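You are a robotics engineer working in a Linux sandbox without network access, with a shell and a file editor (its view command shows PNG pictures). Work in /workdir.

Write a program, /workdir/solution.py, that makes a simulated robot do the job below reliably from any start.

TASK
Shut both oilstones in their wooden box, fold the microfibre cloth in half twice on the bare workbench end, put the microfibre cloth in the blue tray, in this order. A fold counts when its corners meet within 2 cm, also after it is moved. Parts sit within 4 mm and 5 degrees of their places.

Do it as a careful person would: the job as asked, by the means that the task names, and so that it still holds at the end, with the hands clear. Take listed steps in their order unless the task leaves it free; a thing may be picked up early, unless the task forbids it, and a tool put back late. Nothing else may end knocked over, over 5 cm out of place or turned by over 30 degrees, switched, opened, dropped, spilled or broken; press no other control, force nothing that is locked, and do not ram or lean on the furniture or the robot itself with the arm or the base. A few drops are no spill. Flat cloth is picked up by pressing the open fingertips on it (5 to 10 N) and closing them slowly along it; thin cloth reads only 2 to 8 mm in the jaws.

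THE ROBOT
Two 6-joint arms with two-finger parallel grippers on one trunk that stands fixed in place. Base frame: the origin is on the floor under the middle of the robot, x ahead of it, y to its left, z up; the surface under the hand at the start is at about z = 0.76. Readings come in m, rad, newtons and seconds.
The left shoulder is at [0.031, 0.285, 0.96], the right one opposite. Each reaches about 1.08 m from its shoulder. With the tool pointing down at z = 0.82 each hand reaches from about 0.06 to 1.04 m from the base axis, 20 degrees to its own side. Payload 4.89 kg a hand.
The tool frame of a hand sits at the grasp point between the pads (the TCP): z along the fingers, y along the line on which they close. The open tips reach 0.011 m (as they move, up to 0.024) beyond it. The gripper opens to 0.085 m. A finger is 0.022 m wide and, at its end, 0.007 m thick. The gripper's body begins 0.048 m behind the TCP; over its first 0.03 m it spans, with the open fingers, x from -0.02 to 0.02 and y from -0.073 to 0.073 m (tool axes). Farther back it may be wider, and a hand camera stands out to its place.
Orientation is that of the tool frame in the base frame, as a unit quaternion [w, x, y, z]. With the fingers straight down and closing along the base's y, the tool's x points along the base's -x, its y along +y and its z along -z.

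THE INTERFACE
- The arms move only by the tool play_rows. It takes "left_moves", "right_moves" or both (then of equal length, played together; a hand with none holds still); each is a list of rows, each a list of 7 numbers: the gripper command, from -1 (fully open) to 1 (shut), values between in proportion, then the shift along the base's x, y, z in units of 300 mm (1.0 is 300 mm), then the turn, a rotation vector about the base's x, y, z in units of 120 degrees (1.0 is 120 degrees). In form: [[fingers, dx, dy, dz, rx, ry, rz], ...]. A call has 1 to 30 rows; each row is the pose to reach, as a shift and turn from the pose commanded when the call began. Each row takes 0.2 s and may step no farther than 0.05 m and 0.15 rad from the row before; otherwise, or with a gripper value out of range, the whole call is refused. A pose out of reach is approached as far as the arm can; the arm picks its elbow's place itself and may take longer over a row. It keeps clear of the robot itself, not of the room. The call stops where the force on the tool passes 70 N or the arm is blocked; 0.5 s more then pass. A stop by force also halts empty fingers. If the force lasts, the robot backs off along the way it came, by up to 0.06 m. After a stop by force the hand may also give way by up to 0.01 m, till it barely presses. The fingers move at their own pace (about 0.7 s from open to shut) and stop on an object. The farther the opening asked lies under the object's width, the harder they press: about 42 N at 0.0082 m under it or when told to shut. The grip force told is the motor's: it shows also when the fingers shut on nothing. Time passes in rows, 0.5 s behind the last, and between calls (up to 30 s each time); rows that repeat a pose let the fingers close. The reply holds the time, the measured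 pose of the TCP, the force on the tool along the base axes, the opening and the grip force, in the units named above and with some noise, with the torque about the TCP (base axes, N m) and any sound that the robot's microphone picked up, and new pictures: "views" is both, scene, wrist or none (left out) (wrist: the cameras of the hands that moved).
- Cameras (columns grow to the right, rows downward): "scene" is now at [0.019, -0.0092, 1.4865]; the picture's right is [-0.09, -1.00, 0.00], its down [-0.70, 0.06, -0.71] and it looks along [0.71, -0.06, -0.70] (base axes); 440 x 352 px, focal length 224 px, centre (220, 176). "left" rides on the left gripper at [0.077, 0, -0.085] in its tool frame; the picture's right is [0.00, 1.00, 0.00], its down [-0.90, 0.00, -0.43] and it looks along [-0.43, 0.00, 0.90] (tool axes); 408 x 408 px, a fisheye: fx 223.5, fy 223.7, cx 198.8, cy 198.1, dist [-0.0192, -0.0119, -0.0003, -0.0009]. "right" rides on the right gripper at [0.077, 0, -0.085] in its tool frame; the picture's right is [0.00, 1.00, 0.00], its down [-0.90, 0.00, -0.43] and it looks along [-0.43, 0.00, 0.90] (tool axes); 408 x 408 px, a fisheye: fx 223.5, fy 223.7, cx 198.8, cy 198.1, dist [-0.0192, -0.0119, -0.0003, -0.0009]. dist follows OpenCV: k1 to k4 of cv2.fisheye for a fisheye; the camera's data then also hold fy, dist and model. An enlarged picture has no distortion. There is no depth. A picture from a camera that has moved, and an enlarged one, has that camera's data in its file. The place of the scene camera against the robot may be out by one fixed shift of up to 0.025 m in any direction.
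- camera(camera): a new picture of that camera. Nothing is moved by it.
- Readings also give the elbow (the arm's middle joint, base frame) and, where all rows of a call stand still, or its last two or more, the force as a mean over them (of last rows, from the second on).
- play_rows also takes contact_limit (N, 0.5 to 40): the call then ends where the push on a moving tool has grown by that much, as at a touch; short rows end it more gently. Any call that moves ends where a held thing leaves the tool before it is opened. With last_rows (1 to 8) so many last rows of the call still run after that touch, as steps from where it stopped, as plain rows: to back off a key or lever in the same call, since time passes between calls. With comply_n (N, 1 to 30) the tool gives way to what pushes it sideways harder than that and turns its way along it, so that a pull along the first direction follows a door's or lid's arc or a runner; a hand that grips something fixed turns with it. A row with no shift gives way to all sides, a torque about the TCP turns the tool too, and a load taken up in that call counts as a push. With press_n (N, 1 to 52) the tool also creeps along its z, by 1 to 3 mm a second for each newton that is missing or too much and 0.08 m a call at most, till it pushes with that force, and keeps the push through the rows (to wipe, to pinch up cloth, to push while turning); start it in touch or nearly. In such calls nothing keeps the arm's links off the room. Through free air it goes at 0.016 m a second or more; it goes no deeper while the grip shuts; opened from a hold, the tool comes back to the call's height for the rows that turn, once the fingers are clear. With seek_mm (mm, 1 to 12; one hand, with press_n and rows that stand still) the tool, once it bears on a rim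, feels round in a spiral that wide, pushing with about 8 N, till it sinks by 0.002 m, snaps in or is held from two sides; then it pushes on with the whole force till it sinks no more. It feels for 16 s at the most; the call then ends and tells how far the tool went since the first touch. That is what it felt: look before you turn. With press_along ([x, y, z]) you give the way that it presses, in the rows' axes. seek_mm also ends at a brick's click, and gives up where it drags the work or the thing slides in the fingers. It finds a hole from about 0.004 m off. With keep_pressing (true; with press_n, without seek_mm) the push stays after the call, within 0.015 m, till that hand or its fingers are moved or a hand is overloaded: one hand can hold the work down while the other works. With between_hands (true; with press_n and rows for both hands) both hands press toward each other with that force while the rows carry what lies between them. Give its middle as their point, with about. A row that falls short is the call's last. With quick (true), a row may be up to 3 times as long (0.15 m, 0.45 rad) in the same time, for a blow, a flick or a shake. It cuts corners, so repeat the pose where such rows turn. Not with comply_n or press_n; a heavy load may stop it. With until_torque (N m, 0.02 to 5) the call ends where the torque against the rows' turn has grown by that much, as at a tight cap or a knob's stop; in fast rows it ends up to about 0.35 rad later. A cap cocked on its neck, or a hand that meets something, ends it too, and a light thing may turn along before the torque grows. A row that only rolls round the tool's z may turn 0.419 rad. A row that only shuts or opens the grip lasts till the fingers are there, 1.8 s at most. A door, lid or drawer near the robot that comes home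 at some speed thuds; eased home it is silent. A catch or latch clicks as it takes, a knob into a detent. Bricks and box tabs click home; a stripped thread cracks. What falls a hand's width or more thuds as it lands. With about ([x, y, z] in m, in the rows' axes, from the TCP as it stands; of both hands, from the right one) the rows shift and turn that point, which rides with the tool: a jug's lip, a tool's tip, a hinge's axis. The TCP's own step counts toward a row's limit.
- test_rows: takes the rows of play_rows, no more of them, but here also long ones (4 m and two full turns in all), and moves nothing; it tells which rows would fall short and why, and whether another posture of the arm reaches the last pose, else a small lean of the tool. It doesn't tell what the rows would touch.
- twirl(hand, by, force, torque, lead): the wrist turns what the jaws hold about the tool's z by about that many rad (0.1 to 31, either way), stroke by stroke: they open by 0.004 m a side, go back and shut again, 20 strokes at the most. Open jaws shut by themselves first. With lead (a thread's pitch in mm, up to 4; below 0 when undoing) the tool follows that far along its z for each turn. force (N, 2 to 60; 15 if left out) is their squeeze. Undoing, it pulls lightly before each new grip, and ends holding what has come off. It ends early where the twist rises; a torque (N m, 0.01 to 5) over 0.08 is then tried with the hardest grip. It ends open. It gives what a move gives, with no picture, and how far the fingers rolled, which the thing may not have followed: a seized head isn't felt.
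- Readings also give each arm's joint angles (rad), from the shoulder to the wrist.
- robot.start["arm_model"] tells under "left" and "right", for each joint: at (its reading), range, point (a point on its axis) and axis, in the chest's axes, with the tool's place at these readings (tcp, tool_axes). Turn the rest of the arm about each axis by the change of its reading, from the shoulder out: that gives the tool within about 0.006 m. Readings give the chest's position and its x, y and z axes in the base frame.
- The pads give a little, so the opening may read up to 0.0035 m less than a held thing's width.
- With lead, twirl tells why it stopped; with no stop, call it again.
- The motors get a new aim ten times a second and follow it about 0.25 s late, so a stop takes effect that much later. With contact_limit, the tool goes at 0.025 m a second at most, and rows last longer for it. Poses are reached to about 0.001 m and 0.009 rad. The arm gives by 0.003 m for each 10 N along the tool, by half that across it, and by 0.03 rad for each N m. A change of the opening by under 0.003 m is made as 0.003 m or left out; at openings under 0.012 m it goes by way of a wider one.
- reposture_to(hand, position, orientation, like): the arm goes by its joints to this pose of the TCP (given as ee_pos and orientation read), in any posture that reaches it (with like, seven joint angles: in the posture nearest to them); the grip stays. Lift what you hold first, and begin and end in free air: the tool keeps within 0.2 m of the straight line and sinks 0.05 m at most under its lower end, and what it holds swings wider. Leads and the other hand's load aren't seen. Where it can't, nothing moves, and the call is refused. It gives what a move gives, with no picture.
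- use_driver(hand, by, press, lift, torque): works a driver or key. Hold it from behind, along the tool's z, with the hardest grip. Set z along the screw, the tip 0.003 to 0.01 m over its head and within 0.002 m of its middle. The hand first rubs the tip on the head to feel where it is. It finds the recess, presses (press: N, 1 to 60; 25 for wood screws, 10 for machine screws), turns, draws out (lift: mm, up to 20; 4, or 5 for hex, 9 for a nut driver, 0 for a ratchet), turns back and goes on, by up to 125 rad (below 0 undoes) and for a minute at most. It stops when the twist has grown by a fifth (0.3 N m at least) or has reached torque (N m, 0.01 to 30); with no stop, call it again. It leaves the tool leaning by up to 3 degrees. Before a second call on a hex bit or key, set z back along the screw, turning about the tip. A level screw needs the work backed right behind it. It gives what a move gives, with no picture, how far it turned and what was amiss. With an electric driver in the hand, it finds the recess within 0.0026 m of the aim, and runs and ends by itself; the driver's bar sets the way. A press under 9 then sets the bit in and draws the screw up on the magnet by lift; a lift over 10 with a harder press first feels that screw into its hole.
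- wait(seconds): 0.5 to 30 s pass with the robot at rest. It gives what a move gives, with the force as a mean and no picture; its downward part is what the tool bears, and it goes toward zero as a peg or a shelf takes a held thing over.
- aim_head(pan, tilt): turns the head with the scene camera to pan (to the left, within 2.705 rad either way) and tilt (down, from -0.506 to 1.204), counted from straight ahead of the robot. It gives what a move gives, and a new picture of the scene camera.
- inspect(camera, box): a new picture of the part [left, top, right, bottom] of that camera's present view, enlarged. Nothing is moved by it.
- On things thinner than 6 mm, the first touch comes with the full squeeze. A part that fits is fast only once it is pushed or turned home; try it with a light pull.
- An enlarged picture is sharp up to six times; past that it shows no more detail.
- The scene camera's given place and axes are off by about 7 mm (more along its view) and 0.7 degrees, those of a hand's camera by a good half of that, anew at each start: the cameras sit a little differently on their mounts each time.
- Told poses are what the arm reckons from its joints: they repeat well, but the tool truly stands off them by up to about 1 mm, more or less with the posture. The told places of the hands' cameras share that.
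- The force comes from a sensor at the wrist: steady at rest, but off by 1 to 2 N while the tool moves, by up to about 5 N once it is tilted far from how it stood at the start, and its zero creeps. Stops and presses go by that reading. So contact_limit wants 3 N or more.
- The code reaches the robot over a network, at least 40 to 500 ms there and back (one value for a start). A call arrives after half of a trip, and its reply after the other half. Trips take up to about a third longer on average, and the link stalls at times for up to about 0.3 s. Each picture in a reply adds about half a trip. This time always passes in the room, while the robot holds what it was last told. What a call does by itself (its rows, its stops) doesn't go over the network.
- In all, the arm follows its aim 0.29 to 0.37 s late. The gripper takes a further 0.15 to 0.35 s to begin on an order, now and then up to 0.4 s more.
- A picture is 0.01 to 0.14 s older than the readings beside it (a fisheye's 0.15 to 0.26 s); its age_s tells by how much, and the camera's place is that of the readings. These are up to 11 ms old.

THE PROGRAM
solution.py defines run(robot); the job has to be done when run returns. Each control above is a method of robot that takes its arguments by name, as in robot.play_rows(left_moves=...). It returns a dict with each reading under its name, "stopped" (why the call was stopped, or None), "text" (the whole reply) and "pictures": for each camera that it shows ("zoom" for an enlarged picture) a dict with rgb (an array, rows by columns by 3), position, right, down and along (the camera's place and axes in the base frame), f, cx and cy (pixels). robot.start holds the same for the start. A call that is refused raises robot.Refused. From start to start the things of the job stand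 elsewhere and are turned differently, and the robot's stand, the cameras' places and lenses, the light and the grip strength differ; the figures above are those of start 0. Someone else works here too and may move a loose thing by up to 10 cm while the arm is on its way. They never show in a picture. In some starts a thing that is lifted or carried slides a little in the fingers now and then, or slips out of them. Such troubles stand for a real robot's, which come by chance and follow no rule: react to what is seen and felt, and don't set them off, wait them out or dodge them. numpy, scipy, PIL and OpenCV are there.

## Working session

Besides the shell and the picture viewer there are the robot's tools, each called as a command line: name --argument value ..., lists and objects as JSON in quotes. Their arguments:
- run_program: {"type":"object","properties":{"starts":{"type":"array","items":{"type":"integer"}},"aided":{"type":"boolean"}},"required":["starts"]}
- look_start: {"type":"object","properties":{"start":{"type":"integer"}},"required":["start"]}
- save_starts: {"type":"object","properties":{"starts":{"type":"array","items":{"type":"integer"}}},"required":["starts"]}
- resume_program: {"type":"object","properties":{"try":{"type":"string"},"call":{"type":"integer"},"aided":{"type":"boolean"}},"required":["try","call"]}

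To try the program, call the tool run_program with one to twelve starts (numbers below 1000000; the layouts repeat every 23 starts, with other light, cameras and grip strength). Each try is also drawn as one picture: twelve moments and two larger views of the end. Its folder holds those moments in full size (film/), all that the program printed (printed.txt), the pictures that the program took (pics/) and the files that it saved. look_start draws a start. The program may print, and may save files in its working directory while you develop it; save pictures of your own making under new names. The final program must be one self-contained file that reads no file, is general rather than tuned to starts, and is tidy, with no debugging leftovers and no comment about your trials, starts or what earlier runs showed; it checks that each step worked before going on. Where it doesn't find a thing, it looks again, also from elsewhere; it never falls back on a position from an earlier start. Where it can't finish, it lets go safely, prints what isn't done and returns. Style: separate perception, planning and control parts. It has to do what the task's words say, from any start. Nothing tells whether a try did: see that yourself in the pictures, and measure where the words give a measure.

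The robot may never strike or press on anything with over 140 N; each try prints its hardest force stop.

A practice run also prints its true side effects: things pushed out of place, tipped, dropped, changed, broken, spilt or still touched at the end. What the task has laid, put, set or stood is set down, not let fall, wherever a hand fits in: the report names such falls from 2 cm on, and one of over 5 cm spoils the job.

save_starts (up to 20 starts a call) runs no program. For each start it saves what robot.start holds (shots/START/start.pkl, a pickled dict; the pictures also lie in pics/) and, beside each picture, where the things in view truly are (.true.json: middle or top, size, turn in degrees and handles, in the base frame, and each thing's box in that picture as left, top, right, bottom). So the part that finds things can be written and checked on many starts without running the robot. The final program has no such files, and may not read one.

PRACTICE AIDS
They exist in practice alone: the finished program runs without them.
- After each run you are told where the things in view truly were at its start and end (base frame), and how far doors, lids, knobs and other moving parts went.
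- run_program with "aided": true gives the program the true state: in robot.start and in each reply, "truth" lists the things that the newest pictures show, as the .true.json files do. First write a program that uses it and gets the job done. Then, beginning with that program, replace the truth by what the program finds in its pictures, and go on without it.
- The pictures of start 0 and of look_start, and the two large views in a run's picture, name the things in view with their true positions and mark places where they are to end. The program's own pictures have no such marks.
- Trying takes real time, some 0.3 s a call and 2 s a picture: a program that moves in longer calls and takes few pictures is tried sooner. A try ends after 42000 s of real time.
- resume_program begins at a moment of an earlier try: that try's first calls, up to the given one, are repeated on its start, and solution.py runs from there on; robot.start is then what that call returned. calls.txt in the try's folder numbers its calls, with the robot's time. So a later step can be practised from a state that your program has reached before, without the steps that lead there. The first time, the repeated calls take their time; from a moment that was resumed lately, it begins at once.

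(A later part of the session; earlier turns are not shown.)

```bash
cd /workdir && wc -l src/*.py dev/*.py && cat src/a_head.py src/b_view.py
```

```text
   139 src/a_head.py
   110 src/b_view.py
    74 src/c_calib.py
   160 src/d1_parts.py
   110 src/e_plan.py
    95 src/f_control.py
   203 src/g_job.py
   128 dev/base.py
     5 dev/box.py
    47 dev/c1.py
    20 dev/cam.py
    23 dev/data.py
    49 dev/devlog.py
    37 dev/e1.py
    35 dev/e2.py
    42 dev/e3.py
    23 dev/e4.py
    26 dev/e5.py
    13 dev/e6.py
    22 dev/e7.py
    43 dev/e8.py
    39 dev/folds.py
   891 dev/lib.py
     9 dev/mont.py
    16 dev/t_cal.py
    42 dev/t_find.py
    27 dev/t_fit.py
    25 dev/t_hand.py
    13 dev/t_scene.py
    15 dev/table.py
     3 dev/v1.py
    12 dev/v2.py
    23 dev/v3.py
    12 dev/v4.py
    12 dev/v5.py
    12 dev/v6.py
     9 dev/v7.py
  2564 total
"""Shut both oilstones in their box, fold the cloth twice and lay it in the tray.

Units are metres and radians, in the robot's base frame. Poses are 4x4 matrices.
The file has four parts: geometry, perception, planning and control, then the job.
"""
from dataclasses import dataclass
from itertools import combinations, product

import cv2
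import numpy as np
from scipy import ndimage
from scipy.optimize import least_squares
from scipy.spatial.transform import Rotation

HANDS = ("left", "right")
SIDE = {"left": 1.0, "right": -1.0}
UP = np.array([0.0, 0.0, 1.0])
OPEN = 0.085
CAMERA = (0.077, 0.0, 0.085)    # how far a hand's camera is behind and above its TCP

BENCH = 0.76
TRAY_FLOOR = BENCH + 0.004
TRAY_RIM = BENCH + 0.020
CARRY_HEIGHT = BENCH + 0.047
GLARE = 220


@dataclass(frozen=True)
class Part:
    """A thing of known size. Its frame is in the middle of its underside, x along its length."""
    name: str
    size: tuple
    tint: tuple                     # red over green and green over blue, in logarithms, against the bench
    bevel: float = 0.0009
    pockets: tuple = ()             # (middle, length, width, height of the floor) of each pocket in its top
    seat: tuple = (0.0, 0.0, 0.0)   # where it belongs, in the frame of the box
    grip_depth: float = 0.0         # how far the fingertips reach below its top


CLOTH = Part("cloth", (0.323, 0.323, 0.003), (-0.17, -0.25))
TRAY = Part("blue tray", (0.235, 0.235, 0.020), (-0.43, -0.50), pockets=((0.0, 0.229, 0.229, 0.004),))
BOX = Part("wooden box", (0.156, 0.054, 0.018), (0.22, 0.34),
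           pockets=((-0.030, 0.082, 0.042, 0.008), (0.045, 0.052, 0.042, 0.008)))
LONG_STONE = Part("long oilstone", (0.080, 0.040, 0.024), (0.45, 0.28), 0.002, (), (-0.030, 0.0, 0.008), 0.012)
SHORT_STONE = Part("short oilstone", (0.050, 0.040, 0.024), (-0.14, -0.16), 0.002, (), (0.045, 0.0, 0.008), 0.012)
LID = Part("wooden lid", (0.156, 0.054, 0.023), (0.23, 0.30), seat=(0.0, 0.0, 0.018), grip_depth=0.017)


class Trouble(Exception):
    """A step did not work out."""


# ================================================================ geometry

def unit(vector):
    return np.asarray(vector, float) / np.linalg.norm(vector)


def direction(yaw):
    return np.array([np.cos(yaw), np.sin(yaw), 0.0])


def bearing(vector):
    return np.arctan2(vector[1], vector[0])


def nearest_angle(angle, reference, period):
    """The angle, give or take whole periods, that lies nearest to the reference."""
    return reference + (angle - reference + period / 2) % period - period / 2


def transform(shift=(0, 0, 0), turn=(0, 0, 0)):
    pose = np.eye(4)
    pose[:3, :3] = Rotation.from_rotvec(turn).as_matrix()
    pose[:3, 3] = shift
    return pose


def flat_pose(position, yaw):
    return transform(position, yaw * UP)


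def yaw_of(pose):
    return bearing(pose[:3, 0])


def tilt_of(pose):
    return np.arccos(min(abs(pose[2, 2]), 1.0))


def apply(pose, points):
    return np.asarray(points, float) @ pose[:3, :3].T + pose[:3, 3]


def shifted(pose, shift):
    return transform(shift) @ pose


def turned(pose, turn, about):
    """The pose, turned by a rotation vector about a point."""
    return transform(about, turn) @ transform(-np.asarray(about)) @ pose


def both_ways(pose):
    return pose, pose @ transform(turn=np.pi * UP)


def turned_like(pose, other):
    """The pose, or the same one end for end, whichever points more like another."""
    return max(both_ways(pose), key=lambda way: way[:3, 0] @ other[:3, 0])


def seat_in(box, part):
    return box @ transform(part.seat)


def overlaps(part, pose, point, margin=0.0):
    """Whether a point lies over a part, seen from above."""
    return bool((abs(apply(np.linalg.inv(pose), point)[:2]) < np.array(part.size[:2]) / 2 + margin).all())


def tool_pose(position, yaw, tilt=(0.0, 0.0)):
    """Fingers down, closing across the yaw, the camera behind; then tilted about x and y."""
    return transform(position, (*tilt, 0.0)) @ transform(turn=yaw * UP) @ np.diag([-1.0, 1.0, -1.0, 1.0])


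def tool_coordinates(pose):
    """The inverse of tool_pose: x, y, z, yaw and the two tilts."""
    axis = np.cross(-UP, pose[:3, 2])
    tilt = axis * tilt_of(pose) / max(np.linalg.norm(axis), 1e-9)
    upright = transform(turn=-tilt) @ pose
    return np.array([*pose[:3, 3], bearing(-upright[:3, 0]), *tilt[:2]])


def fingertip(opening):
    """How far the fingertips reach beyond the TCP."""
    return float(np.interp(opening, [0.02, 0.04, 0.054, 0.07, OPEN], [0.0238, 0.0223, 0.0198, 0.0159, 0.0107]))


# ================================================================ perception

@dataclass
class Calibration:
    """What has been learned about a camera: how it truly sits, and the colour in which it shows the bench."""
    mount: tuple = (0.0,) * 6
    wood: tuple = (0.0,) * 3


class View:
    """One picture, with the camera that took it and the blocks that stand in its way."""

    def __init__(self, picture, calibration=Calibration(), blocks=()):
        self.picture = picture
        self.calibration = calibration
        self.blocks = list(blocks)
        self.rgb = np.asarray(picture["rgb"], np.float32)
        self.told = np.eye(4)
        self.told[:3] = np.transpose([picture[key] for key in ("right", "down", "along", "position")])
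        self.pose = self.told @ transform(calibration.mount[:3], calibration.mount[3:])
        self.eye = self.pose[:3, 3]

    def behind(self, *blocks):
        return View(self.picture, self.calibration, self.blocks + list(blocks))

    def pixels(self, points):
        """Where points show in the picture; far outside it if they don't."""
        picture = self.picture
        x, y, z = np.moveaxis((points - self.eye) @ self.pose[:3, :3], -1, 0)
        radius = np.hypot(x, y) + 1e-12
        angle = np.arctan2(radius, z)
        if picture.get("model") == "fisheye":
            spread = np.where(angle < 0.98, angle * np.polyval([*picture["dist"][::-1], 1.0], angle ** 2), 100.0)
        else:
            spread = np.tan(np.minimum(angle, 1.5))
        return np.stack([picture["cx"] - 0.5 + picture["f"] * x * spread / radius,
                         picture["cy"] - 0.5 + picture.get("fy", picture["f"]) * y * spread / radius], -1)

    def sees(self, points):
        height, width = self.rgb.shape[:2]
        u, v = np.moveaxis(self.pixels(points), -1, 0)
        seen = (u > 1) & (v > 1) & (u < width - 2) & (v < height - 2)
        for pose, low, high in self.blocks:
            into = np.linalg.inv(pose)
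            eye = apply(into, self.eye)
            rays = apply(into, points) - eye + 1e-12
            a, b = (low - eye) / rays, (high - eye) / rays
            enter, leave = np.minimum(a, b).max(-1), np.maximum(a, b).min(-1)
            seen &= ~((enter < leave) & (enter > 0) & (enter < 1))
        return seen

    def sample(self, pixels):
        pixels = pixels.astype(np.float32)
        return cv2.remap(self.rgb, pixels[..., 0], pixels[..., 1], cv2.INTER_LINEAR, borderMode=cv2.BORDER_REPLICATE)

    def colours(self, grid):
        """The colours of a grid of points as logarithms against the bench's, and where glare cuts off their red."""
        rgb = cv2.GaussianBlur(self.sample(self.pixels(grid)), (0, 0), 0.8)
        return np.log(rgb + 4.0) - self.calibration.wood, rgb[..., 0] > GLARE

    def warmth(self, grid):
        """How much redder and less blue than the bench the points are, whatever the strength of the light."""
        colours, glare = self.colours(grid)
        red, green, blue = np.moveaxis(colours, -1, 0)
        return np.where(glare, np.maximum(red - blue, 1.7 * (green - blue)), red - blue)

    def likeness(self, grid, part):
        """How much, from 0 to 1, the points have the tint of a part."""
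        colours, glare = self.colours(grid)
        tints, own = -np.diff(colours), np.array(part.tint)
        miss = tints - np.clip(tints @ own / (own @ own), 0.7, 1.3)[..., None] * own
        miss[..., 0] *= ~glare | (miss[..., 0] > 0)
        return np.exp(-0.5 * (miss ** 2).sum(-1) / 0.08 ** 2)


class Map:
    """A level square of the world as a view shows it; rows run along x, columns along y."""

    def __init__(self, view, centre, height, size, step):
        self.step = step
        self.origin = np.array([centre[0] - size / 2, centre[1] - size / 2, height])
        cells = np.arange(round(size / step) + 1)
        self.points = self.place(np.stack(np.meshgrid(cells, cells, indexing="ij"), -1))
        self.rgb = view.sample(view.pixels(self.points))
        self.seen = view.sees(self.points)
        self.warmth = view.warmth(self.points)

    def place(self, cells):
        cells = np.asarray(cells, float)
        return self.origin + self.step * np.concatenate([cells, np.zeros_like(cells[..., :1])], -1)


def gripper_blocks(tool, opening):
    """Rough blocks around the body and the fingers of a gripper."""
    inner, tip = opening / 2, fingertip(opening)
    blocks = [((-0.040, -0.066, -0.10), (0.038, 0.066, -0.067))]
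    for low, high in (((-0.012, inner - 0.001, tip - 0.040), (0.012, inner + 0.010, tip + 0.001)),
                      ((-0.015, inner + 0.004, tip - 0.055), (0.015, inner + 0.022, tip - 0.018)),
                      ((-0.021, inner + 0.001, -0.07), (0.021, inner + 0.034, tip - 0.040)),
                      ((-0.021, inner / 2 + 0.002, -0.07), (0.021, 0.075, -0.044)),
                      ((-0.021, 0.0, -0.07), (0.021, 0.075, -0.055))):
        blocks += [(low, high), ((low[0], -high[1], low[2]), (high[0], -low[1], high[2]))]
    return [(tool, np.array(low), np.array(high)) for low, high in blocks]


def part_block(part, pose, margin=0.002):
    half = np.array([part.size[0] / 2, part.size[1] / 2, 0.0])
    return pose, -half - margin, half + part.size[2] * UP + margin
```

```bash
cd /workdir && cat src/c_calib.py src/d1_parts.py
```

```text
def grain(area):
    """The fine pattern of a map, freed from light and shade."""
    grey = np.log(area.rgb.mean(-1) + 8.0)
    fine = cv2.GaussianBlur(grey, (0, 0), 1.0) - cv2.GaussianBlur(grey, (0, 0), 4.0)
    return fine / np.sqrt(cv2.GaussianBlur(fine ** 2, (0, 0), 8.0) + 1e-4)


def peak_of(scores):
    """The top of a grid of scores, between the cells, and its sharpness as a matrix; None at the border."""
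    i, j = np.unravel_index(scores.argmax(), scores.shape)
    if min(i, j) < 1 or max(i, j) > len(scores) - 2:
        return None
    near = scores[i - 1:i + 2, j - 1:j + 2]
    slope = np.array([near[2, 1] - near[0, 1], near[1, 2] - near[1, 0]]) / 2
    mixed = (near[0, 0] + near[2, 2] - near[0, 2] - near[2, 0]) / 4
    bend = -np.array([[np.diff(near[:, 1], 2)[0], mixed], [mixed, np.diff(near[1], 2)[0]]])
    if np.linalg.eigvalsh(bend)[0] < 1e-3:
        return None
    return np.array([i, j]) + np.linalg.solve(bend, slope), np.linalg.cholesky(bend).T


def matching_spots(first, second, reach, half=16):
    """Spots where two maps of the bare bench show the same grain: (in one, in the other, weight)."""
    patterns = grain(first), grain(second)
    bare = [area.seen & (abs(area.warmth) < 0.27) for area in (first, second)]
    usable = cv2.erode((bare[0] & bare[1]).astype(np.uint8), np.ones((2 * half + 1,) * 2))
    far = half + reach
    for i, j in product(range(far, len(usable) - far, half), repeat=2):
        if usable[i, j]:
            scores = cv2.matchTemplate(patterns[1][i - far:i + far + 1, j - far:j + far + 1],
                                       patterns[0][i - half:i + half + 1, j - half:j + half + 1], cv2.TM_CCOEFF_NORMED)
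            peak = peak_of(scores) if scores.max() > 0.6 else None
            if peak:
                yield first.place((i, j)), second.place(peak[0] + (i, j) - reach), peak[1]


def bench_colour(views, centre):
    """The colour of the bench: the warmest one that covers much of it."""
    maps = [Map(View(view.picture, blocks=view.blocks), centre, BENCH, 0.6, 0.005) for view in views]
    warmth = np.concatenate([area.warmth[area.seen] for area in maps])
    wood = np.concatenate([area.rgb[area.seen] for area in maps])[abs(warmth - np.percentile(warmth, 75)) < 0.08]
    return np.median(np.log(wood[wood[:, 0] <= max(GLARE, np.percentile(wood[:, 0], 10))] + 4.0), axis=0)


def calibrate(views):
    """Learn about a hand's camera from views of the bench: it sits so that they agree. None if too few spots match."""
    mount = np.zeros(6)
    centre = np.mean([view.eye for view in views], axis=0)
    wood = bench_colour(views, centre)
    for step, reach in ((0.002, 10), (0.0012, 4)):
        views = [View(view.picture, Calibration(mount, wood), view.blocks) for view in views]
        maps = [Map(view, centre, BENCH, 0.55, step) for view in views]
        pairs, rays, weights = [], [], []
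        for a, b in combinations(range(len(views)), 2):
            for here, there, weight in matching_spots(maps[a], maps[b], reach):
                pairs.append((a, b))
                rays.append([(spot - views[k].eye) @ views[k].pose[:3, :3] for k, spot in ((a, here), (b, there))])
                weights.append(weight)
        if len(pairs) < 40:
            return None
        rays, weights, told = np.array(rays), np.array(weights), np.array([view.told for view in views])[np.array(pairs)]

        def misses(guess):
            poses = told @ transform(guess[:3], guess[3:])
            eyes, ways = poses[..., :3, 3], np.einsum("...ij,...j", poses[..., :3, :3], rays)
            spots = eyes + ways * (BENCH - eyes[..., 2:]) / ways[..., 2:]
            apart = np.einsum("...ij,...j", weights, (spots[:, 0] - spots[:, 1])[:, :2])
            return np.append(apart / 0.0002, guess / np.repeat([0.01, 0.02], 3))

        for loss in ("soft_l1", "cauchy"):
            mount = least_squares(misses, mount, loss=loss, x_scale=0.001).x
    return Calibration(mount, wood)


def block_edges(middle, size, count=20):
    """Points along the twelve edges of a block: (points, direction, the normals of the two faces that meet)."""
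    for along, first, second in ((0, 1, 2), (1, 0, 2), (2, 0, 1)):
        steps = np.linspace(-0.41, 0.41, count // 4 if along == 2 else count)[:, None] * size[along] * np.eye(3)[along]
        for a, b in product((-1, 1), repeat=2):
            normals = a * np.eye(3)[first], b * np.eye(3)[second]
            yield middle + steps + sum(normals) * np.array(size) / 2, np.eye(3)[along], normals


def visible_edges(part, eye):
    """Points on the edges of a part that show clearly to an eye, and the edges' directions, in the part's frame."""
    edges = []
    for points, along, normals in block_edges(part.size[2] / 2 * UP, part.size):
        facing = [(eye - points[0]) @ normal for normal in normals]
        if min(facing) < 0 < max(facing):
            bulge = abs(facing[1]) * normals[0] + abs(facing[0]) * normals[1]
            edges.append((points + part.bevel * (unit(bulge) - sum(normals)), along))
    for middle, length, width, floor in part.pockets:
        centre = np.array([middle, 0.0, (floor + part.size[2]) / 2])
        edges += [(points, along) for points, along, normals in block_edges(centre, (length, width, part.size[2] - floor))
                  if normals[1][2] > 0]
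    return np.concatenate([points for points, _ in edges]), np.concatenate([0 * points + along for points, along in edges])


def edge_marks(view, points, directions, reach, count=6):
    """Across each edge point of a model: (the normal in the picture, offsets of edges there, their strengths)."""
    pixels = view.pixels(points)
    tangents = view.pixels(points + 0.001 * directions) - pixels
    tangents /= np.linalg.norm(tangents, axis=1, keepdims=True) + 1e-9
    normals = tangents[:, ::-1] * (1, -1)
    offsets = np.arange(-reach - 2, reach + 2.1, 0.5)
    lines = pixels[:, None] + offsets[:, None] * normals[:, None]
    profile = np.mean([view.sample(lines + k * tangents[:, None]) for k in (-2.4, -1.2, 0, 1.2, 2.4)], axis=0)
    slope = ndimage.gaussian_filter1d(profile, 1.4, axis=1, order=1) / (ndimage.gaussian_filter1d(profile, 4.0, axis=1) + 12.0)
    strength = 2 * np.hypot(slope.mean(-1), 1.5 * (slope[..., 0] - slope[..., 2]))
    before, here, after = strength[:, :-2], strength[:, 1:-1], strength[:, 2:]
    peaks = np.where((here > before) & (here >= after), here, 0.0)
    places = offsets[1:-1] + 0.25 * np.clip((after - before) / (2 * here - before - after + 1e-9), -1, 1)
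    best = np.argsort(-peaks, axis=1)[:, :count]
    peaks = np.take_along_axis(peaks, best, 1)
    return normals, np.take_along_axis(places, best, 1), peaks ** 2 / (peaks ** 2 + 0.06 ** 2)


def shown_edges(view, part, pose, load):
    """The edge points of a part and of those seated in it that a view can see, in the part's frame."""
    eye, found = apply(np.linalg.inv(pose), view.eye), []
    for solid in (part, *load):
        seat = np.zeros(3) if solid is part else np.array(solid.seat)
        points, directions = visible_edges(solid, eye - seat)
        others = [part_block(other, seat_in(pose, other)) for other in load if other is not solid]
        keep = view.behind(*others).sees(apply(pose, points + seat))
        if solid is not part:
            keep &= points[:, 2] + seat[2] > part.size[2] + 0.002
        found.append((points[keep] + seat, directions[keep]))
    return map(np.concatenate, zip(*found))


def best_change(rates, offsets, strengths, guesses, drift):
    """From many guesses, the change of a pose that puts most model points on edges: (change, share of the points)."""
    def support(changes, width):
        return strengths * np.exp(-0.5 * ((offsets - (changes @ rates.T)[..., None]) / width) ** 2)

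    for width, kept in ((2.5, 150), (1.8, 60), (1.3, 20), (1.0, 5), (0.7, 2), (0.7, 1), (0.7, 1)):
        weights = support(guesses, width)
        weights = weights[np.argsort(-weights.max(-1).sum(-1))[:kept]] / 2
        stiffness = np.einsum("gn,ni,nj->gij", weights.sum(-1), rates, rates, optimize=True) + np.eye(6)
        guesses = np.linalg.solve(stiffness, ((weights * offsets).sum(-1) @ rates - drift)[..., None])[..., 0]
    return guesses[0], support(guesses, 1.0).max(-1).mean()


def fit_edges(views, part, pose, spread, load=()):
    """Move a part, with those seated in it, till its edges lie on edges of the pictures: (pose, share that do).

    The spread tells how far off the pose may be, as shifts and turns about the part's middle."""
    middle, drift = transform(part.size[2] / 2 * UP), np.zeros(6)

    def moved(change):
        return pose @ middle @ transform(*np.split((drift + change) * spread, 2)) @ np.linalg.inv(middle)

    for tries, scatter in ((1000, 1.3), (100, 0.3), (1, 0.0)):
        now, marks = moved(0), []
        for view in views:
            points, directions = shown_edges(view, part, now, load)
            if len(points):
                flow = np.stack([view.pixels(apply(moved(0.01 * axis), points)) - view.pixels(apply(now, points))
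                                 for axis in np.eye(6)], -1).clip(-1, 1) / 0.01
                reach = np.clip(2.5 * scatter * np.linalg.norm(flow, axis=(1, 2)).mean(), 4, 30)
                normals, offsets, strengths = edge_marks(view, apply(now, points), directions @ now[:3, :3].T, reach)
                marks.append((np.einsum("ni,nij->nj", normals, flow), offsets, strengths))
        if sum(len(mark[0]) for mark in marks) < 25:
            return pose, 0.0
        guesses = scatter * np.random.default_rng(0).normal(size=(tries, 6)) * np.linspace(0, 1, tries)[:, None] ** 0.3
        change, share = best_change(*map(np.concatenate, zip(*marks)), guesses, drift)
        drift = drift + change
    return moved(0), share


def lying(shift, turn):
    """The spread of a part that lies flat."""
    return shift, shift, 0.0, 0.0, 0.0, turn


def patches(view, part, centre, span):
    """Places where a view shows a patch of a part's size and tint, best first."""
    step = max(part.size[1] / 24, 0.003)
    area = Map(view, centre, BENCH + part.size[2] / 2, span + part.size[0], step)
    like = ((view.likeness(area.points, part) - 0.4) * area.seen).astype(np.float32)
    half = np.array(part.size[:2]) / 2
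    reach = int(np.hypot(*half) / step) + 5
    grid = np.stack(np.meshgrid(*[np.arange(-reach, reach + 1) * step] * 2, indexing="ij"), -1)
    yaws, scores = np.radians(np.arange(0, 180, 5)), []
    for yaw in yaws:
        beyond = (abs(grid @ flat_pose((0, 0, 0), yaw)[:2, :2]) - half).max(-1) / step
        inside, around = (beyond < 0) & (beyond > -8), (beyond > 1) & (beyond < 4)
        scores.append(cv2.filter2D(like, -1, inside / inside.sum() - around / around.sum(), borderType=cv2.BORDER_CONSTANT))
    best, turn = np.max(scores, axis=0), np.argmax(scores, axis=0)
    tops = np.argwhere((best == ndimage.maximum_filter(best, 9)) & (best > 0.25))
    return [flat_pose(area.place((i, j)) - part.size[2] / 2 * UP, yaws[turn[i, j]])
            for i, j in sorted(tops, key=lambda top: -best[tuple(top)])]


def tint_share(view, part, pose):
    """How much of a part's top a view shows in the part's tint."""
    spots = np.array(list(product(np.linspace(-0.45, 0.45, 12), np.linspace(-0.45, 0.45, 12), [1.0]))) * part.size
    spots = apply(pose, spots.reshape(12, 12, 3))
    seen = view.sees(spots)
    return view.likeness(spots, part)[seen].sum() / max(seen.sum(), seen.size / 2)


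def marker(part, load):
    """What shows best of a part and its load."""
    return LID if LID in load else LONG_STONE if LONG_STONE in load else part


def confirm(view, part, guess, load=()):
    """Fit a part that lies flat near a guess: (pose, share of its edges that show; 0 if the tint is wrong)."""
    pose, share = fit_edges([view], part, guess, lying(0.005, 0.06), load)
    top = marker(part, load)
    tinted = tint_share(view, top, pose if top is part else seat_in(pose, top))
    log('   confirm', part.name, round(share, 2), round(tinted, 2), r(pose[:3, 3]), r(yaw_of(pose), 57.3))
    return pose, share * (tinted > 0.25)


def find(view, part, centre, span, floor, load=()):
    """The best fit of a part that lies flat in a square about a centre; floor tells the height under a point."""
    top, fits = marker(part, load), [(None, 0.0)]
    for pose in patches(view, top, centre, span)[:4]:
        pose = shifted(pose, (floor(pose[:3, 3]) - BENCH) * UP)
        for guess in both_ways(pose)[:2 if part is BOX else 1]:
            fits.append(confirm(view, part, guess if top is part else guess @ transform((-top.seat[0], 0, 0)), load))
    return max(fits, key=lambda fit: fit[1])


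def held_pose(view, part, guess):
    """The pose of a part in the fingers, where it may have slid or swung; None if it does not show there."""
    pose, share = fit_edges([view], part, guess, (0.003, 0.0005, 0.004, 0.003, 0.06, 0.003))
    log('   held', round(share, 2), r((np.linalg.inv(guess) @ pose)[:3, 3]), r(Rotation.from_matrix((np.linalg.inv(guess) @ pose)[:3, :3]).as_rotvec(), 57.3))
    return pose if share > 0.5 else None
```

```bash
cd /workdir && cat src/e_plan.py src/f_control.py src/g_job.py
```

```text
# ================================================================ planning

def route(poses, step):
    """Tool poses along straight legs through the given ones, no more than a step apart."""
    stops = [tool_coordinates(pose) for pose in poses]
    path = []
    for start, end in zip(stops, stops[1:]):
        change = end - start
        count = int(max(np.linalg.norm(change[:3]) / step, np.linalg.norm(change[3:]) / 0.13)) + 1
        for k in range(1, count + 1):
            at = start + change * k / count
            path.append(tool_pose(at[:3], at[3], at[4:]))
    return path


class Arm:
    """What an arm can reach, and how far its wrist stands out to the side."""

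    def __init__(self, start, hand):
        model = start["arm_model"][hand]
        points, axes = np.array(model["point"]), np.array(model["axis"])
        links = points[3] - points[1], points[4] - points[3]
        self.side = SIDE[hand]
        self.shoulder = np.array(start["chest position"]) + points[0]
        self.length = sum(np.linalg.norm(np.cross(link, axes[1])) for link in links)
        self.offset = (points[6] - points[0]) @ axes[1]
        self.wrist_length = abs((points[6] - points[5]) @ axes[5])
        self.hand_length = abs((np.array(model["tcp"]) - points[5]) @ axes[6])
        self.known_free = self.side * self.wrist(tool_pose(start[f"{hand}_ee_pos"], 0.0))[1]

    def outward(self, point):
        return bearing(point - self.shoulder)

    def wrist(self, pose):
        """Where the forearm ends for a pose of the tool."""
        flange = pose[:3, 3] - self.hand_length * pose[:3, 2]
        pan = self.outward(flange) - np.arcsin(self.offset / max(np.hypot(*(flange - self.shoulder)[:2]), 0.2))
        across = direction(pan + np.pi / 2)
        return flange - self.offset * across - self.wrist_length * unit(np.cross(pose[:3, 2], across))

    def spare(self, pose):
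        """By how much the arm stays short of being straight."""
        return self.length - np.linalg.norm(self.wrist(pose) - self.shoulder)

    def sticks_out(self, pose):
        """How much farther to the side, where a wall may be, the wrist is than it has to be or has been."""
        upright = self.side * self.wrist(tool_pose(pose[:3, 3], 0.0))[1]
        return max(self.side * self.wrist(pose)[1] - max(upright, self.known_free), 0.0)

    def leaning(self, pose, lean, about):
        return turned(pose, lean * direction(self.outward(about) - np.pi / 2), about)

    def lean_needed(self, pose, about, spare):
        for lean in np.radians(np.arange(0.0, 45.0, 0.5)):
            if self.spare(self.leaning(pose, lean, about)) >= spare:
                return lean
        raise Trouble("it lies out of reach")

    def within(self, pose, about=None, spare=0.006):
        """The pose, leaning outward about a point no more than the arm needs to get there."""
        about = pose[:3, 3] if about is None else about
        return self.leaning(pose, self.lean_needed(pose, about, spare), about)


def hold_on(part, lean):
    """The tool's pose in the frame of a part that it holds across the width, leaning along the length."""
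    tips = (part.size[2] - part.grip_depth + 0.011 * np.sin(lean)) * UP
    return turned(tool_pose(tips + fingertip(part.size[1]) * UP, 0.0), (0.0, -lean, 0.0), tips)


def awkwardness(arm, tool):
    """A cost for having the tool at a pose where it should not have to lean any further."""
    point = tool[:3, 3]
    twist = abs(tool_coordinates(tool)[3] - arm.outward(point))
    return (5 * arm.lean_needed(tool, point, 0.003) + 40 * arm.sticks_out(tool)
            + 0.02 * twist + 10 * max(twist - 2.2, 0.0))


def plan_hold(arm, part, source, target):
    """Which way round to take a part and to put it down, and how to hold it: (source, target, hold)."""
    def cost(choice):
        start, end, lean = choice
        hold = hold_on(part, lean)
        return lean + awkwardness(arm, start @ hold) + awkwardness(arm, shifted(end @ hold, 0.015 * UP))

    start, end, lean = min(product(both_ways(source), both_ways(target), np.radians(range(0, 18, 2))), key=cost)
    return start, end, hold_on(part, lean)


def viewpoint(arm, point, height, yaw):
    """The tool's pose that has its camera at a height over the bench, with a point in the clear part of the picture."""
    position = np.array([*point[:2], BENCH + height - CAMERA[2]]) + (CAMERA[0] - 0.12 * height) * direction(yaw)
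    return arm.within(tool_pose(position, yaw), spare=0.015)


def search_views(arm, point, yaw, height):
    """Where to look for a thing from, and how widely: straight above, then higher, then from around."""
    yield viewpoint(arm, point, height, yaw), 0.24
    yield viewpoint(arm, point, height + 0.10, 0.0), 0.5
    for dx, dy, turn in ((-0.10, 0.10, 0.5), (0.08, 0.12, -0.5), (-0.12, -0.02, 0.0), (0.0, 0.0, 1.2)):
        yield viewpoint(arm, point + (dx, arm.side * -dy, 0.0), height + 0.04, turn), 0.6


def calibration_poses(arm, centre, height):
    """Poses over a point that differ in place, height and yaw."""
    return [arm.within(tool_pose((centre[0] + dx, centre[1] + arm.side * dy, BENCH + height + dz), -arm.side * yaw))
            for dx, dy, dz, yaw in ((0.0, 0.06, 0.08, 0.0), (0.02, -0.02, 0.0, 1.2),
                                    (0.10, -0.04, 0.05, 0.0), (0.02, 0.04, 0.0, -1.2))]


# ================================================================ control

class Rig:
    """The two arms and their cameras, driven by poses."""

    def __init__(self, robot):
        self.robot = robot
        self.reading = robot.start
        self.jaws = {hand: OPEN for hand in HANDS}
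        self.aims = {hand: self.tool(hand) for hand in HANDS}
        self.arms = {hand: Arm(robot.start, hand) for hand in HANDS}
        self.calibrations = {camera: Calibration() for camera in (*HANDS, "scene")}

    def tool(self, hand):
        w, x, y, z = self.reading[f"{hand}_orientation"]
        return transform(self.reading[f"{hand}_ee_pos"], Rotation.from_quat([x, y, z, w]).as_rotvec())

    def width(self, hand):
        return self.reading[f"{hand}_width"]

    def play(self, paths, **options):
        """Run paths, lists of (pose, opening) by hand, side by side. True if something stopped them."""
        length = max(map(len, paths.values()))
        paths = {hand: path + path[-1:] * (length - len(path)) for hand, path in paths.items()}
        for first in range(0, length, 30):
            pieces = {hand: path[first:first + 30] for hand, path in paths.items()}
            self.reading = self.robot.play_rows(**options, **{
                f"{hand}_moves": [self.row(self.aims[hand], *stop) for stop in piece] for hand, piece in pieces.items()})
            for hand, piece in pieces.items():
                aim, self.jaws[hand] = piece[-1]
                self.track(hand, aim, bool(self.reading["stopped"]) or "press_n" in options)
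            if self.reading["stopped"]:
                return True
        return False

    def track(self, hand, aim, lost):
        """Keep an estimate of the commanded pose, which rows count from; single readings scatter about it."""
        aim = tool_coordinates(aim)
        miss = tool_coordinates(self.tool(hand)) - aim
        at = aim + miss * (1.0 if lost or np.linalg.norm(miss[:3]) > 0.003 else 0.35)
        self.aims[hand] = tool_pose(at[:3], at[3], at[4:])

    @staticmethod
    def row(origin, pose, opening):
        shift = (pose[:3, 3] - origin[:3, 3]) / 0.3
        turn = Rotation.from_matrix(pose[:3, :3] @ origin[:3, :3].T).as_rotvec() / np.radians(120)
        return [float(value) for value in (1 - 2 * min(opening, OPEN) / OPEN, *shift, *turn)]

    def move_together(self, goals, opening=None, step=0.04, settle=0, **options):
        """Move hands through lists of poses. True if something stopped them."""
        paths = {}
        for hand, poses in goals.items():
            path = route([self.aims[hand], *poses], step)
            paths[hand] = [(pose, self.jaws[hand] if opening is None else opening)
                           for pose in path + path[-1:] * settle]
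        return self.play(paths, **options)

    def move(self, hand, *poses, **options):
        return self.move_together({hand: poses}, **options)

    def travel(self, goals, opening=None, floor=BENCH + 0.10):
        """Bring empty hands to poses, staying above a height on the way."""
        def raised(hand, pose):
            return self.arms[hand].within(shifted(pose, max(floor - pose[2, 3], 0.0) * UP))

        legs = {hand: [raised(hand, self.aims[hand]), raised(hand, goal), goal] for hand, goal in goals.items()}
        if self.move_together(legs, opening, settle=1):
            raise Trouble(f"the arm was stopped on its way ({self.reading['stopped']})")

    def feel(self, hand, pose, force):
        """Go slowly toward a pose. True if the tool touched something."""
        return self.move(hand, pose, step=0.004, contact_limit=force)

    def set_jaws(self, hand, opening):
        self.move(hand, self.aims[hand], opening=opening, settle=2)

    def withdraw(self, hand, opening, rise=0.05):
        """Let go, and lift the hand clear."""
        self.set_jaws(hand, opening)
        self.move(hand, self.arms[hand].within(shifted(self.aims[hand], rise * UP)), step=0.02)

    def park(self, *hands):
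        """Raise hands and take them back in front of their shoulders."""
        self.travel({hand: tool_pose((0.5, SIDE[hand] * 0.33, BENCH + 0.29), 0.0) for hand in hands}, OPEN, BENCH + 0.20)

    def look(self, camera):
        picture = self.robot.camera(camera=camera)["pictures"][camera]
        blocks = gripper_blocks(self.tool(camera), self.width(camera)) if camera in HANDS else ()
        return View(picture, self.calibrations[camera], blocks)

    def look_from(self, hand, pose):
        self.travel({hand: pose}, OPEN)
        return self.look(hand)


# ================================================================ the job

def persist(times, step, *arguments):
    """Do a step, and do it again while it ends in trouble."""
    for left in reversed(range(times)):
        try:
            return step(*arguments)
        except Trouble as trouble:
            log('TROUBLE', step.__name__, trouble)
            if not left:
                raise


class Workbench:
    """What is known of the things on the bench, and how to find out."""

    def __init__(self, rig):
        self.rig = rig
        self.poses = {}
        self.load = ()      # the parts that are seated in the box

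    def floor(self, point):
        return TRAY_FLOOR if overlaps(TRAY, self.poses[TRAY], point) else BENCH

    def overview(self):
        """The head's view of the bench, as it stands and then from other angles: (view, middle of the bench)."""
        middle = np.array([0.72, -0.05, BENCH])
        for aim in (None, (0.0, 0.75), (-0.4, 0.7), (0.4, 0.7)):
            if aim:
                self.rig.park(*HANDS)
                self.rig.robot.aim_head(pan=aim[0], tilt=aim[1])
            view = self.rig.look("scene")
            yield View(view.picture, Calibration(wood=bench_colour([view], middle))), middle

    def survey(self):
        """Find the tray and the box roughly with the head's camera, then closely with the right hand's."""
        for view, middle in self.overview():
            trays = patches(view, TRAY, middle, 0.8)
            boxes = [pose for pose in patches(view, BOX, middle, 0.8) if trays and not overlaps(TRAY, trays[0], pose[:3, 3])]
            if boxes:
                break
        else:
            raise Trouble("the tray and the box are not to be seen")
        self.poses = {TRAY: trays[0], BOX: boxes[0]}
        self.rig.park("left")
        self.calibrate("right", (trays[0][:3, 3] + boxes[0][:3, 3]) / 2 + (-0.08, 0.04, 0.0), 0.16)
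        self.locate(TRAY)
        self.poses.update({part: self.poses[TRAY] for part in (LONG_STONE, SHORT_STONE, LID)})

    def calibrate(self, hand, centre, height):
        views = []
        for attempt in range(2):
            views += [self.rig.look_from(hand, pose)
                      for pose in calibration_poses(self.rig.arms[hand], centre - (0.05 * attempt, 0, 0), height)]
            calibration = calibrate(views)
            if calibration:
                self.rig.calibrations[hand] = calibration
                log('cal', hand, r(calibration.mount), np.round(-np.diff(calibration.wood), 2))
                return
        raise Trouble(f"the bench shows too little grain to check the {hand} camera by")

    def spot(self, view, part, span=0.24):
        """Look for a part in a view, around its last place. True if it is there."""
        last = self.poses[part]
        load = self.load if part is BOX else ()
        quality, pose = confirm(view, part, last, load) if part is BOX else (0.0, None)
        if quality < 0.62:
            pose = find(view, part, last[:3, 3], span, lambda point: BENCH if part is TRAY else self.floor(point), load)
        if pose is not None:
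            self.poses[part] = pose
            log('spot', part.name, r(pose[:3, 3]), r(yaw_of(pose), 57.3), 'moved', r(np.linalg.norm((pose - last)[:2, 3])), 'ERR', terr(part, pose))
        return pose is not None

    def locate(self, part):
        """Go and find a part, from several sides if need be."""
        arm, point = self.rig.arms["right"], self.poses[part][:3, 3]
        yaw = nearest_angle(yaw_of(self.poses[part]), arm.outward(point), np.pi) if part is BOX else 0.0
        for pose, span in search_views(arm, point, yaw, 0.20 if part is BOX else 0.30 if part is TRAY else 0.25):
            if self.spot(self.rig.look_from("right", pose), part, span):
                return self.poses[part]
        raise Trouble(f"the {part.name} is not to be seen")


class Packing:
    """The right hand puts the stones in the box and the lid on it."""
    hand = "right"

    def __init__(self, rig, bench):
        self.rig, self.bench, self.arm = rig, bench, rig.arms[self.hand]

    def run(self):
        self.bench.locate(BOX)
        for part in (LONG_STONE, SHORT_STONE, LID):
            persist(6, self.pack, part)

    def pack(self, part):
        source, seat, hold = self.take(part)
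        try:
            self.put_in(part, seat, hold)
        except Trouble:
            if self.holds(part):
                self.put_back(part, source, hold)
            else:
                self.bench.poses[part] = self.rig.tool(self.hand) @ np.linalg.inv(hold)
            self.rig.withdraw(self.hand, part.size[1] + 0.014)
            raise
        self.rig.withdraw(self.hand, part.size[1] + 0.014)
        self.check(part)

    def holds(self, part):
        return abs(self.rig.width(self.hand) - part.size[1]) < 0.005

    def carry(self, part, *poses, step=0.025):
        stopped = self.rig.move(self.hand, *poses, step=step, settle=1)
        if stopped or not self.holds(part):
            raise Trouble(f"the {part.name} was lost or held up on its way")

    def at_carry_height(self, pose, hold):
        """The tool's pose that holds a part over a pose, just clear of all else on the bench."""
        return self.arm.within(shifted(pose @ hold, max(CARRY_HEIGHT - pose[2, 3], 0.02) * UP))

    def take(self, part):
        """Grip a part where it lies: (its pose, its seat, the hold)."""
        rig, bench = self.rig, self.bench
        bench.locate(part)
        for _ in range(4):
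            source, seat, hold = plan_hold(self.arm, part, bench.poses[part], seat_in(bench.poses[BOX], part))
            rig.travel({self.hand: self.arm.within(shifted(source @ hold, 0.045 * UP))}, min(part.size[1] + 0.03, OPEN))
            if not bench.spot(rig.look(self.hand), part):
                bench.locate(part)
            elif np.linalg.norm((bench.poses[part] - source)[:3, 3]) < 0.01:
                break
        source = turned_like(bench.poses[part], source)
        log('take', part.name, 'lean', r(tilt_of(hold), 57.3), 'yaws', r([yaw_of(source), yaw_of(seat)], 57.3), 'spare', r(self.arm.spare(seat @ hold)))
        grip = self.arm.within(source @ hold, spare=0.002)
        rig.move(self.hand, shifted(grip, 0.025 * UP), opening=part.size[1] + 0.02, settle=1)
        rig.feel(self.hand, grip, 6)
        if rig.tool(self.hand)[2, 3] - grip[2, 3] < 0.006:
            rig.set_jaws(self.hand, 0.0)
            if self.holds(part):
                return source, seat, np.linalg.inv(source) @ rig.tool(self.hand)
        rig.withdraw(self.hand, part.size[1] + 0.02)
        raise Trouble(f"the fingers did not get hold of the {part.name}")

    def take_aim(self, part, seat, hold):
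        """Hold a part beside the box and measure both in one picture: (seat, hold)."""
        rig, bench = self.rig, self.bench
        for _ in range(4):
            box = turned_like(bench.poses[BOX], seat)
            aside = -0.075 * np.sign(box[:3, 1] @ direction(self.arm.outward(box[:3, 3])))
            self.carry(part, self.at_carry_height(box @ transform((0.015, aside, 0.0)), hold))
            view, tool = rig.look(self.hand), rig.tool(self.hand)
            held = held_pose(view, part, tool @ np.linalg.inv(hold))
            if held is None:
                raise Trouble(f"the {part.name} does not sit right in the fingers")
            hold = np.linalg.inv(held) @ tool
            if not bench.spot(view.behind(part_block(part, held)), BOX):
                raise Trouble("the box is not where it was")
            seat = turned_like(seat_in(bench.poses[BOX], part), seat)
            if np.linalg.norm((bench.poses[BOX] - box)[:3, 3]) < 0.015:
                return seat, hold
        raise Trouble("the box does not stay in one place")

    def put_in(self, part, seat, hold):
        """Lower a part into its seat by feel, aiming anew if it meets the rim."""
        rig = self.rig
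        for attempt in range(4):
            self.carry(part, self.at_carry_height(rig.tool(self.hand) @ np.linalg.inv(hold), hold), step=0.012)
            seat, hold = self.take_aim(part, seat, hold)
            over = self.arm.within(shifted(seat @ hold, 0.019 * UP), about=seat[:3, 3] + 0.012 * UP, spare=0.002)
            self.carry(part, self.at_carry_height(seat, hold), over, step=0.015)
            log('  over', r(tool_coordinates(rig.tool(self.hand)) - tool_coordinates(over)), 'extra tilt', r(tilt_of(over @ np.linalg.inv(hold)), 57.3), 'TRUE', trel(part))
            for force in (5, 8, 12):
                touched = rig.feel(self.hand, shifted(over, -0.024 * UP), force)
                gap = rig.tool(self.hand)[2, 3] - over[2, 3] + 0.019
                log('  down', force, touched, r(gap))
                if not self.holds(part):
                    raise Trouble(f"the {part.name} slipped out of the fingers")
                if touched and abs(gap) < 0.0035:
                    return
                if not touched:
                    break
        raise Trouble(f"the {part.name} does not go home")

    def put_back(self, part, source, hold):
        self.rig.move(self.hand, self.at_carry_height(self.rig.tool(self.hand) @ np.linalg.inv(hold), hold),
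                      self.at_carry_height(source, hold), step=0.025)
        self.rig.feel(self.hand, self.arm.within(shifted(source @ hold, -0.006 * UP), spare=0.002), 5)

    def check(self, part):
        """Look whether a part sits in its place."""
        bench = self.bench
        box = bench.poses[BOX]
        yaw = nearest_angle(yaw_of(box), self.arm.outward(box[:3, 3]), np.pi)
        view = self.rig.look_from(self.hand, viewpoint(self.arm, box[:3, 3], 0.20, yaw))
        load = (LID,) if part is LID else (*bench.load, part)
        box, share = fit_edges([view], BOX, box, lying(0.003, 0.03), load)
        pose, share2 = fit_edges([view], part, seat_in(box, part), (0.003, 0.003, 0.004, 0.08, 0.05, 0.03))
        off = np.linalg.inv(seat_in(box, part)) @ pose
        log('check', part.name, round(share, 2), round(share2, 2), r(off[:3, 3]), r(Rotation.from_matrix(off[:3, :3]).as_rotvec(), 57.3), 'TRUE', trel(part))
        bench.poses[BOX], bench.poses[part], bench.load = box, pose, load
```

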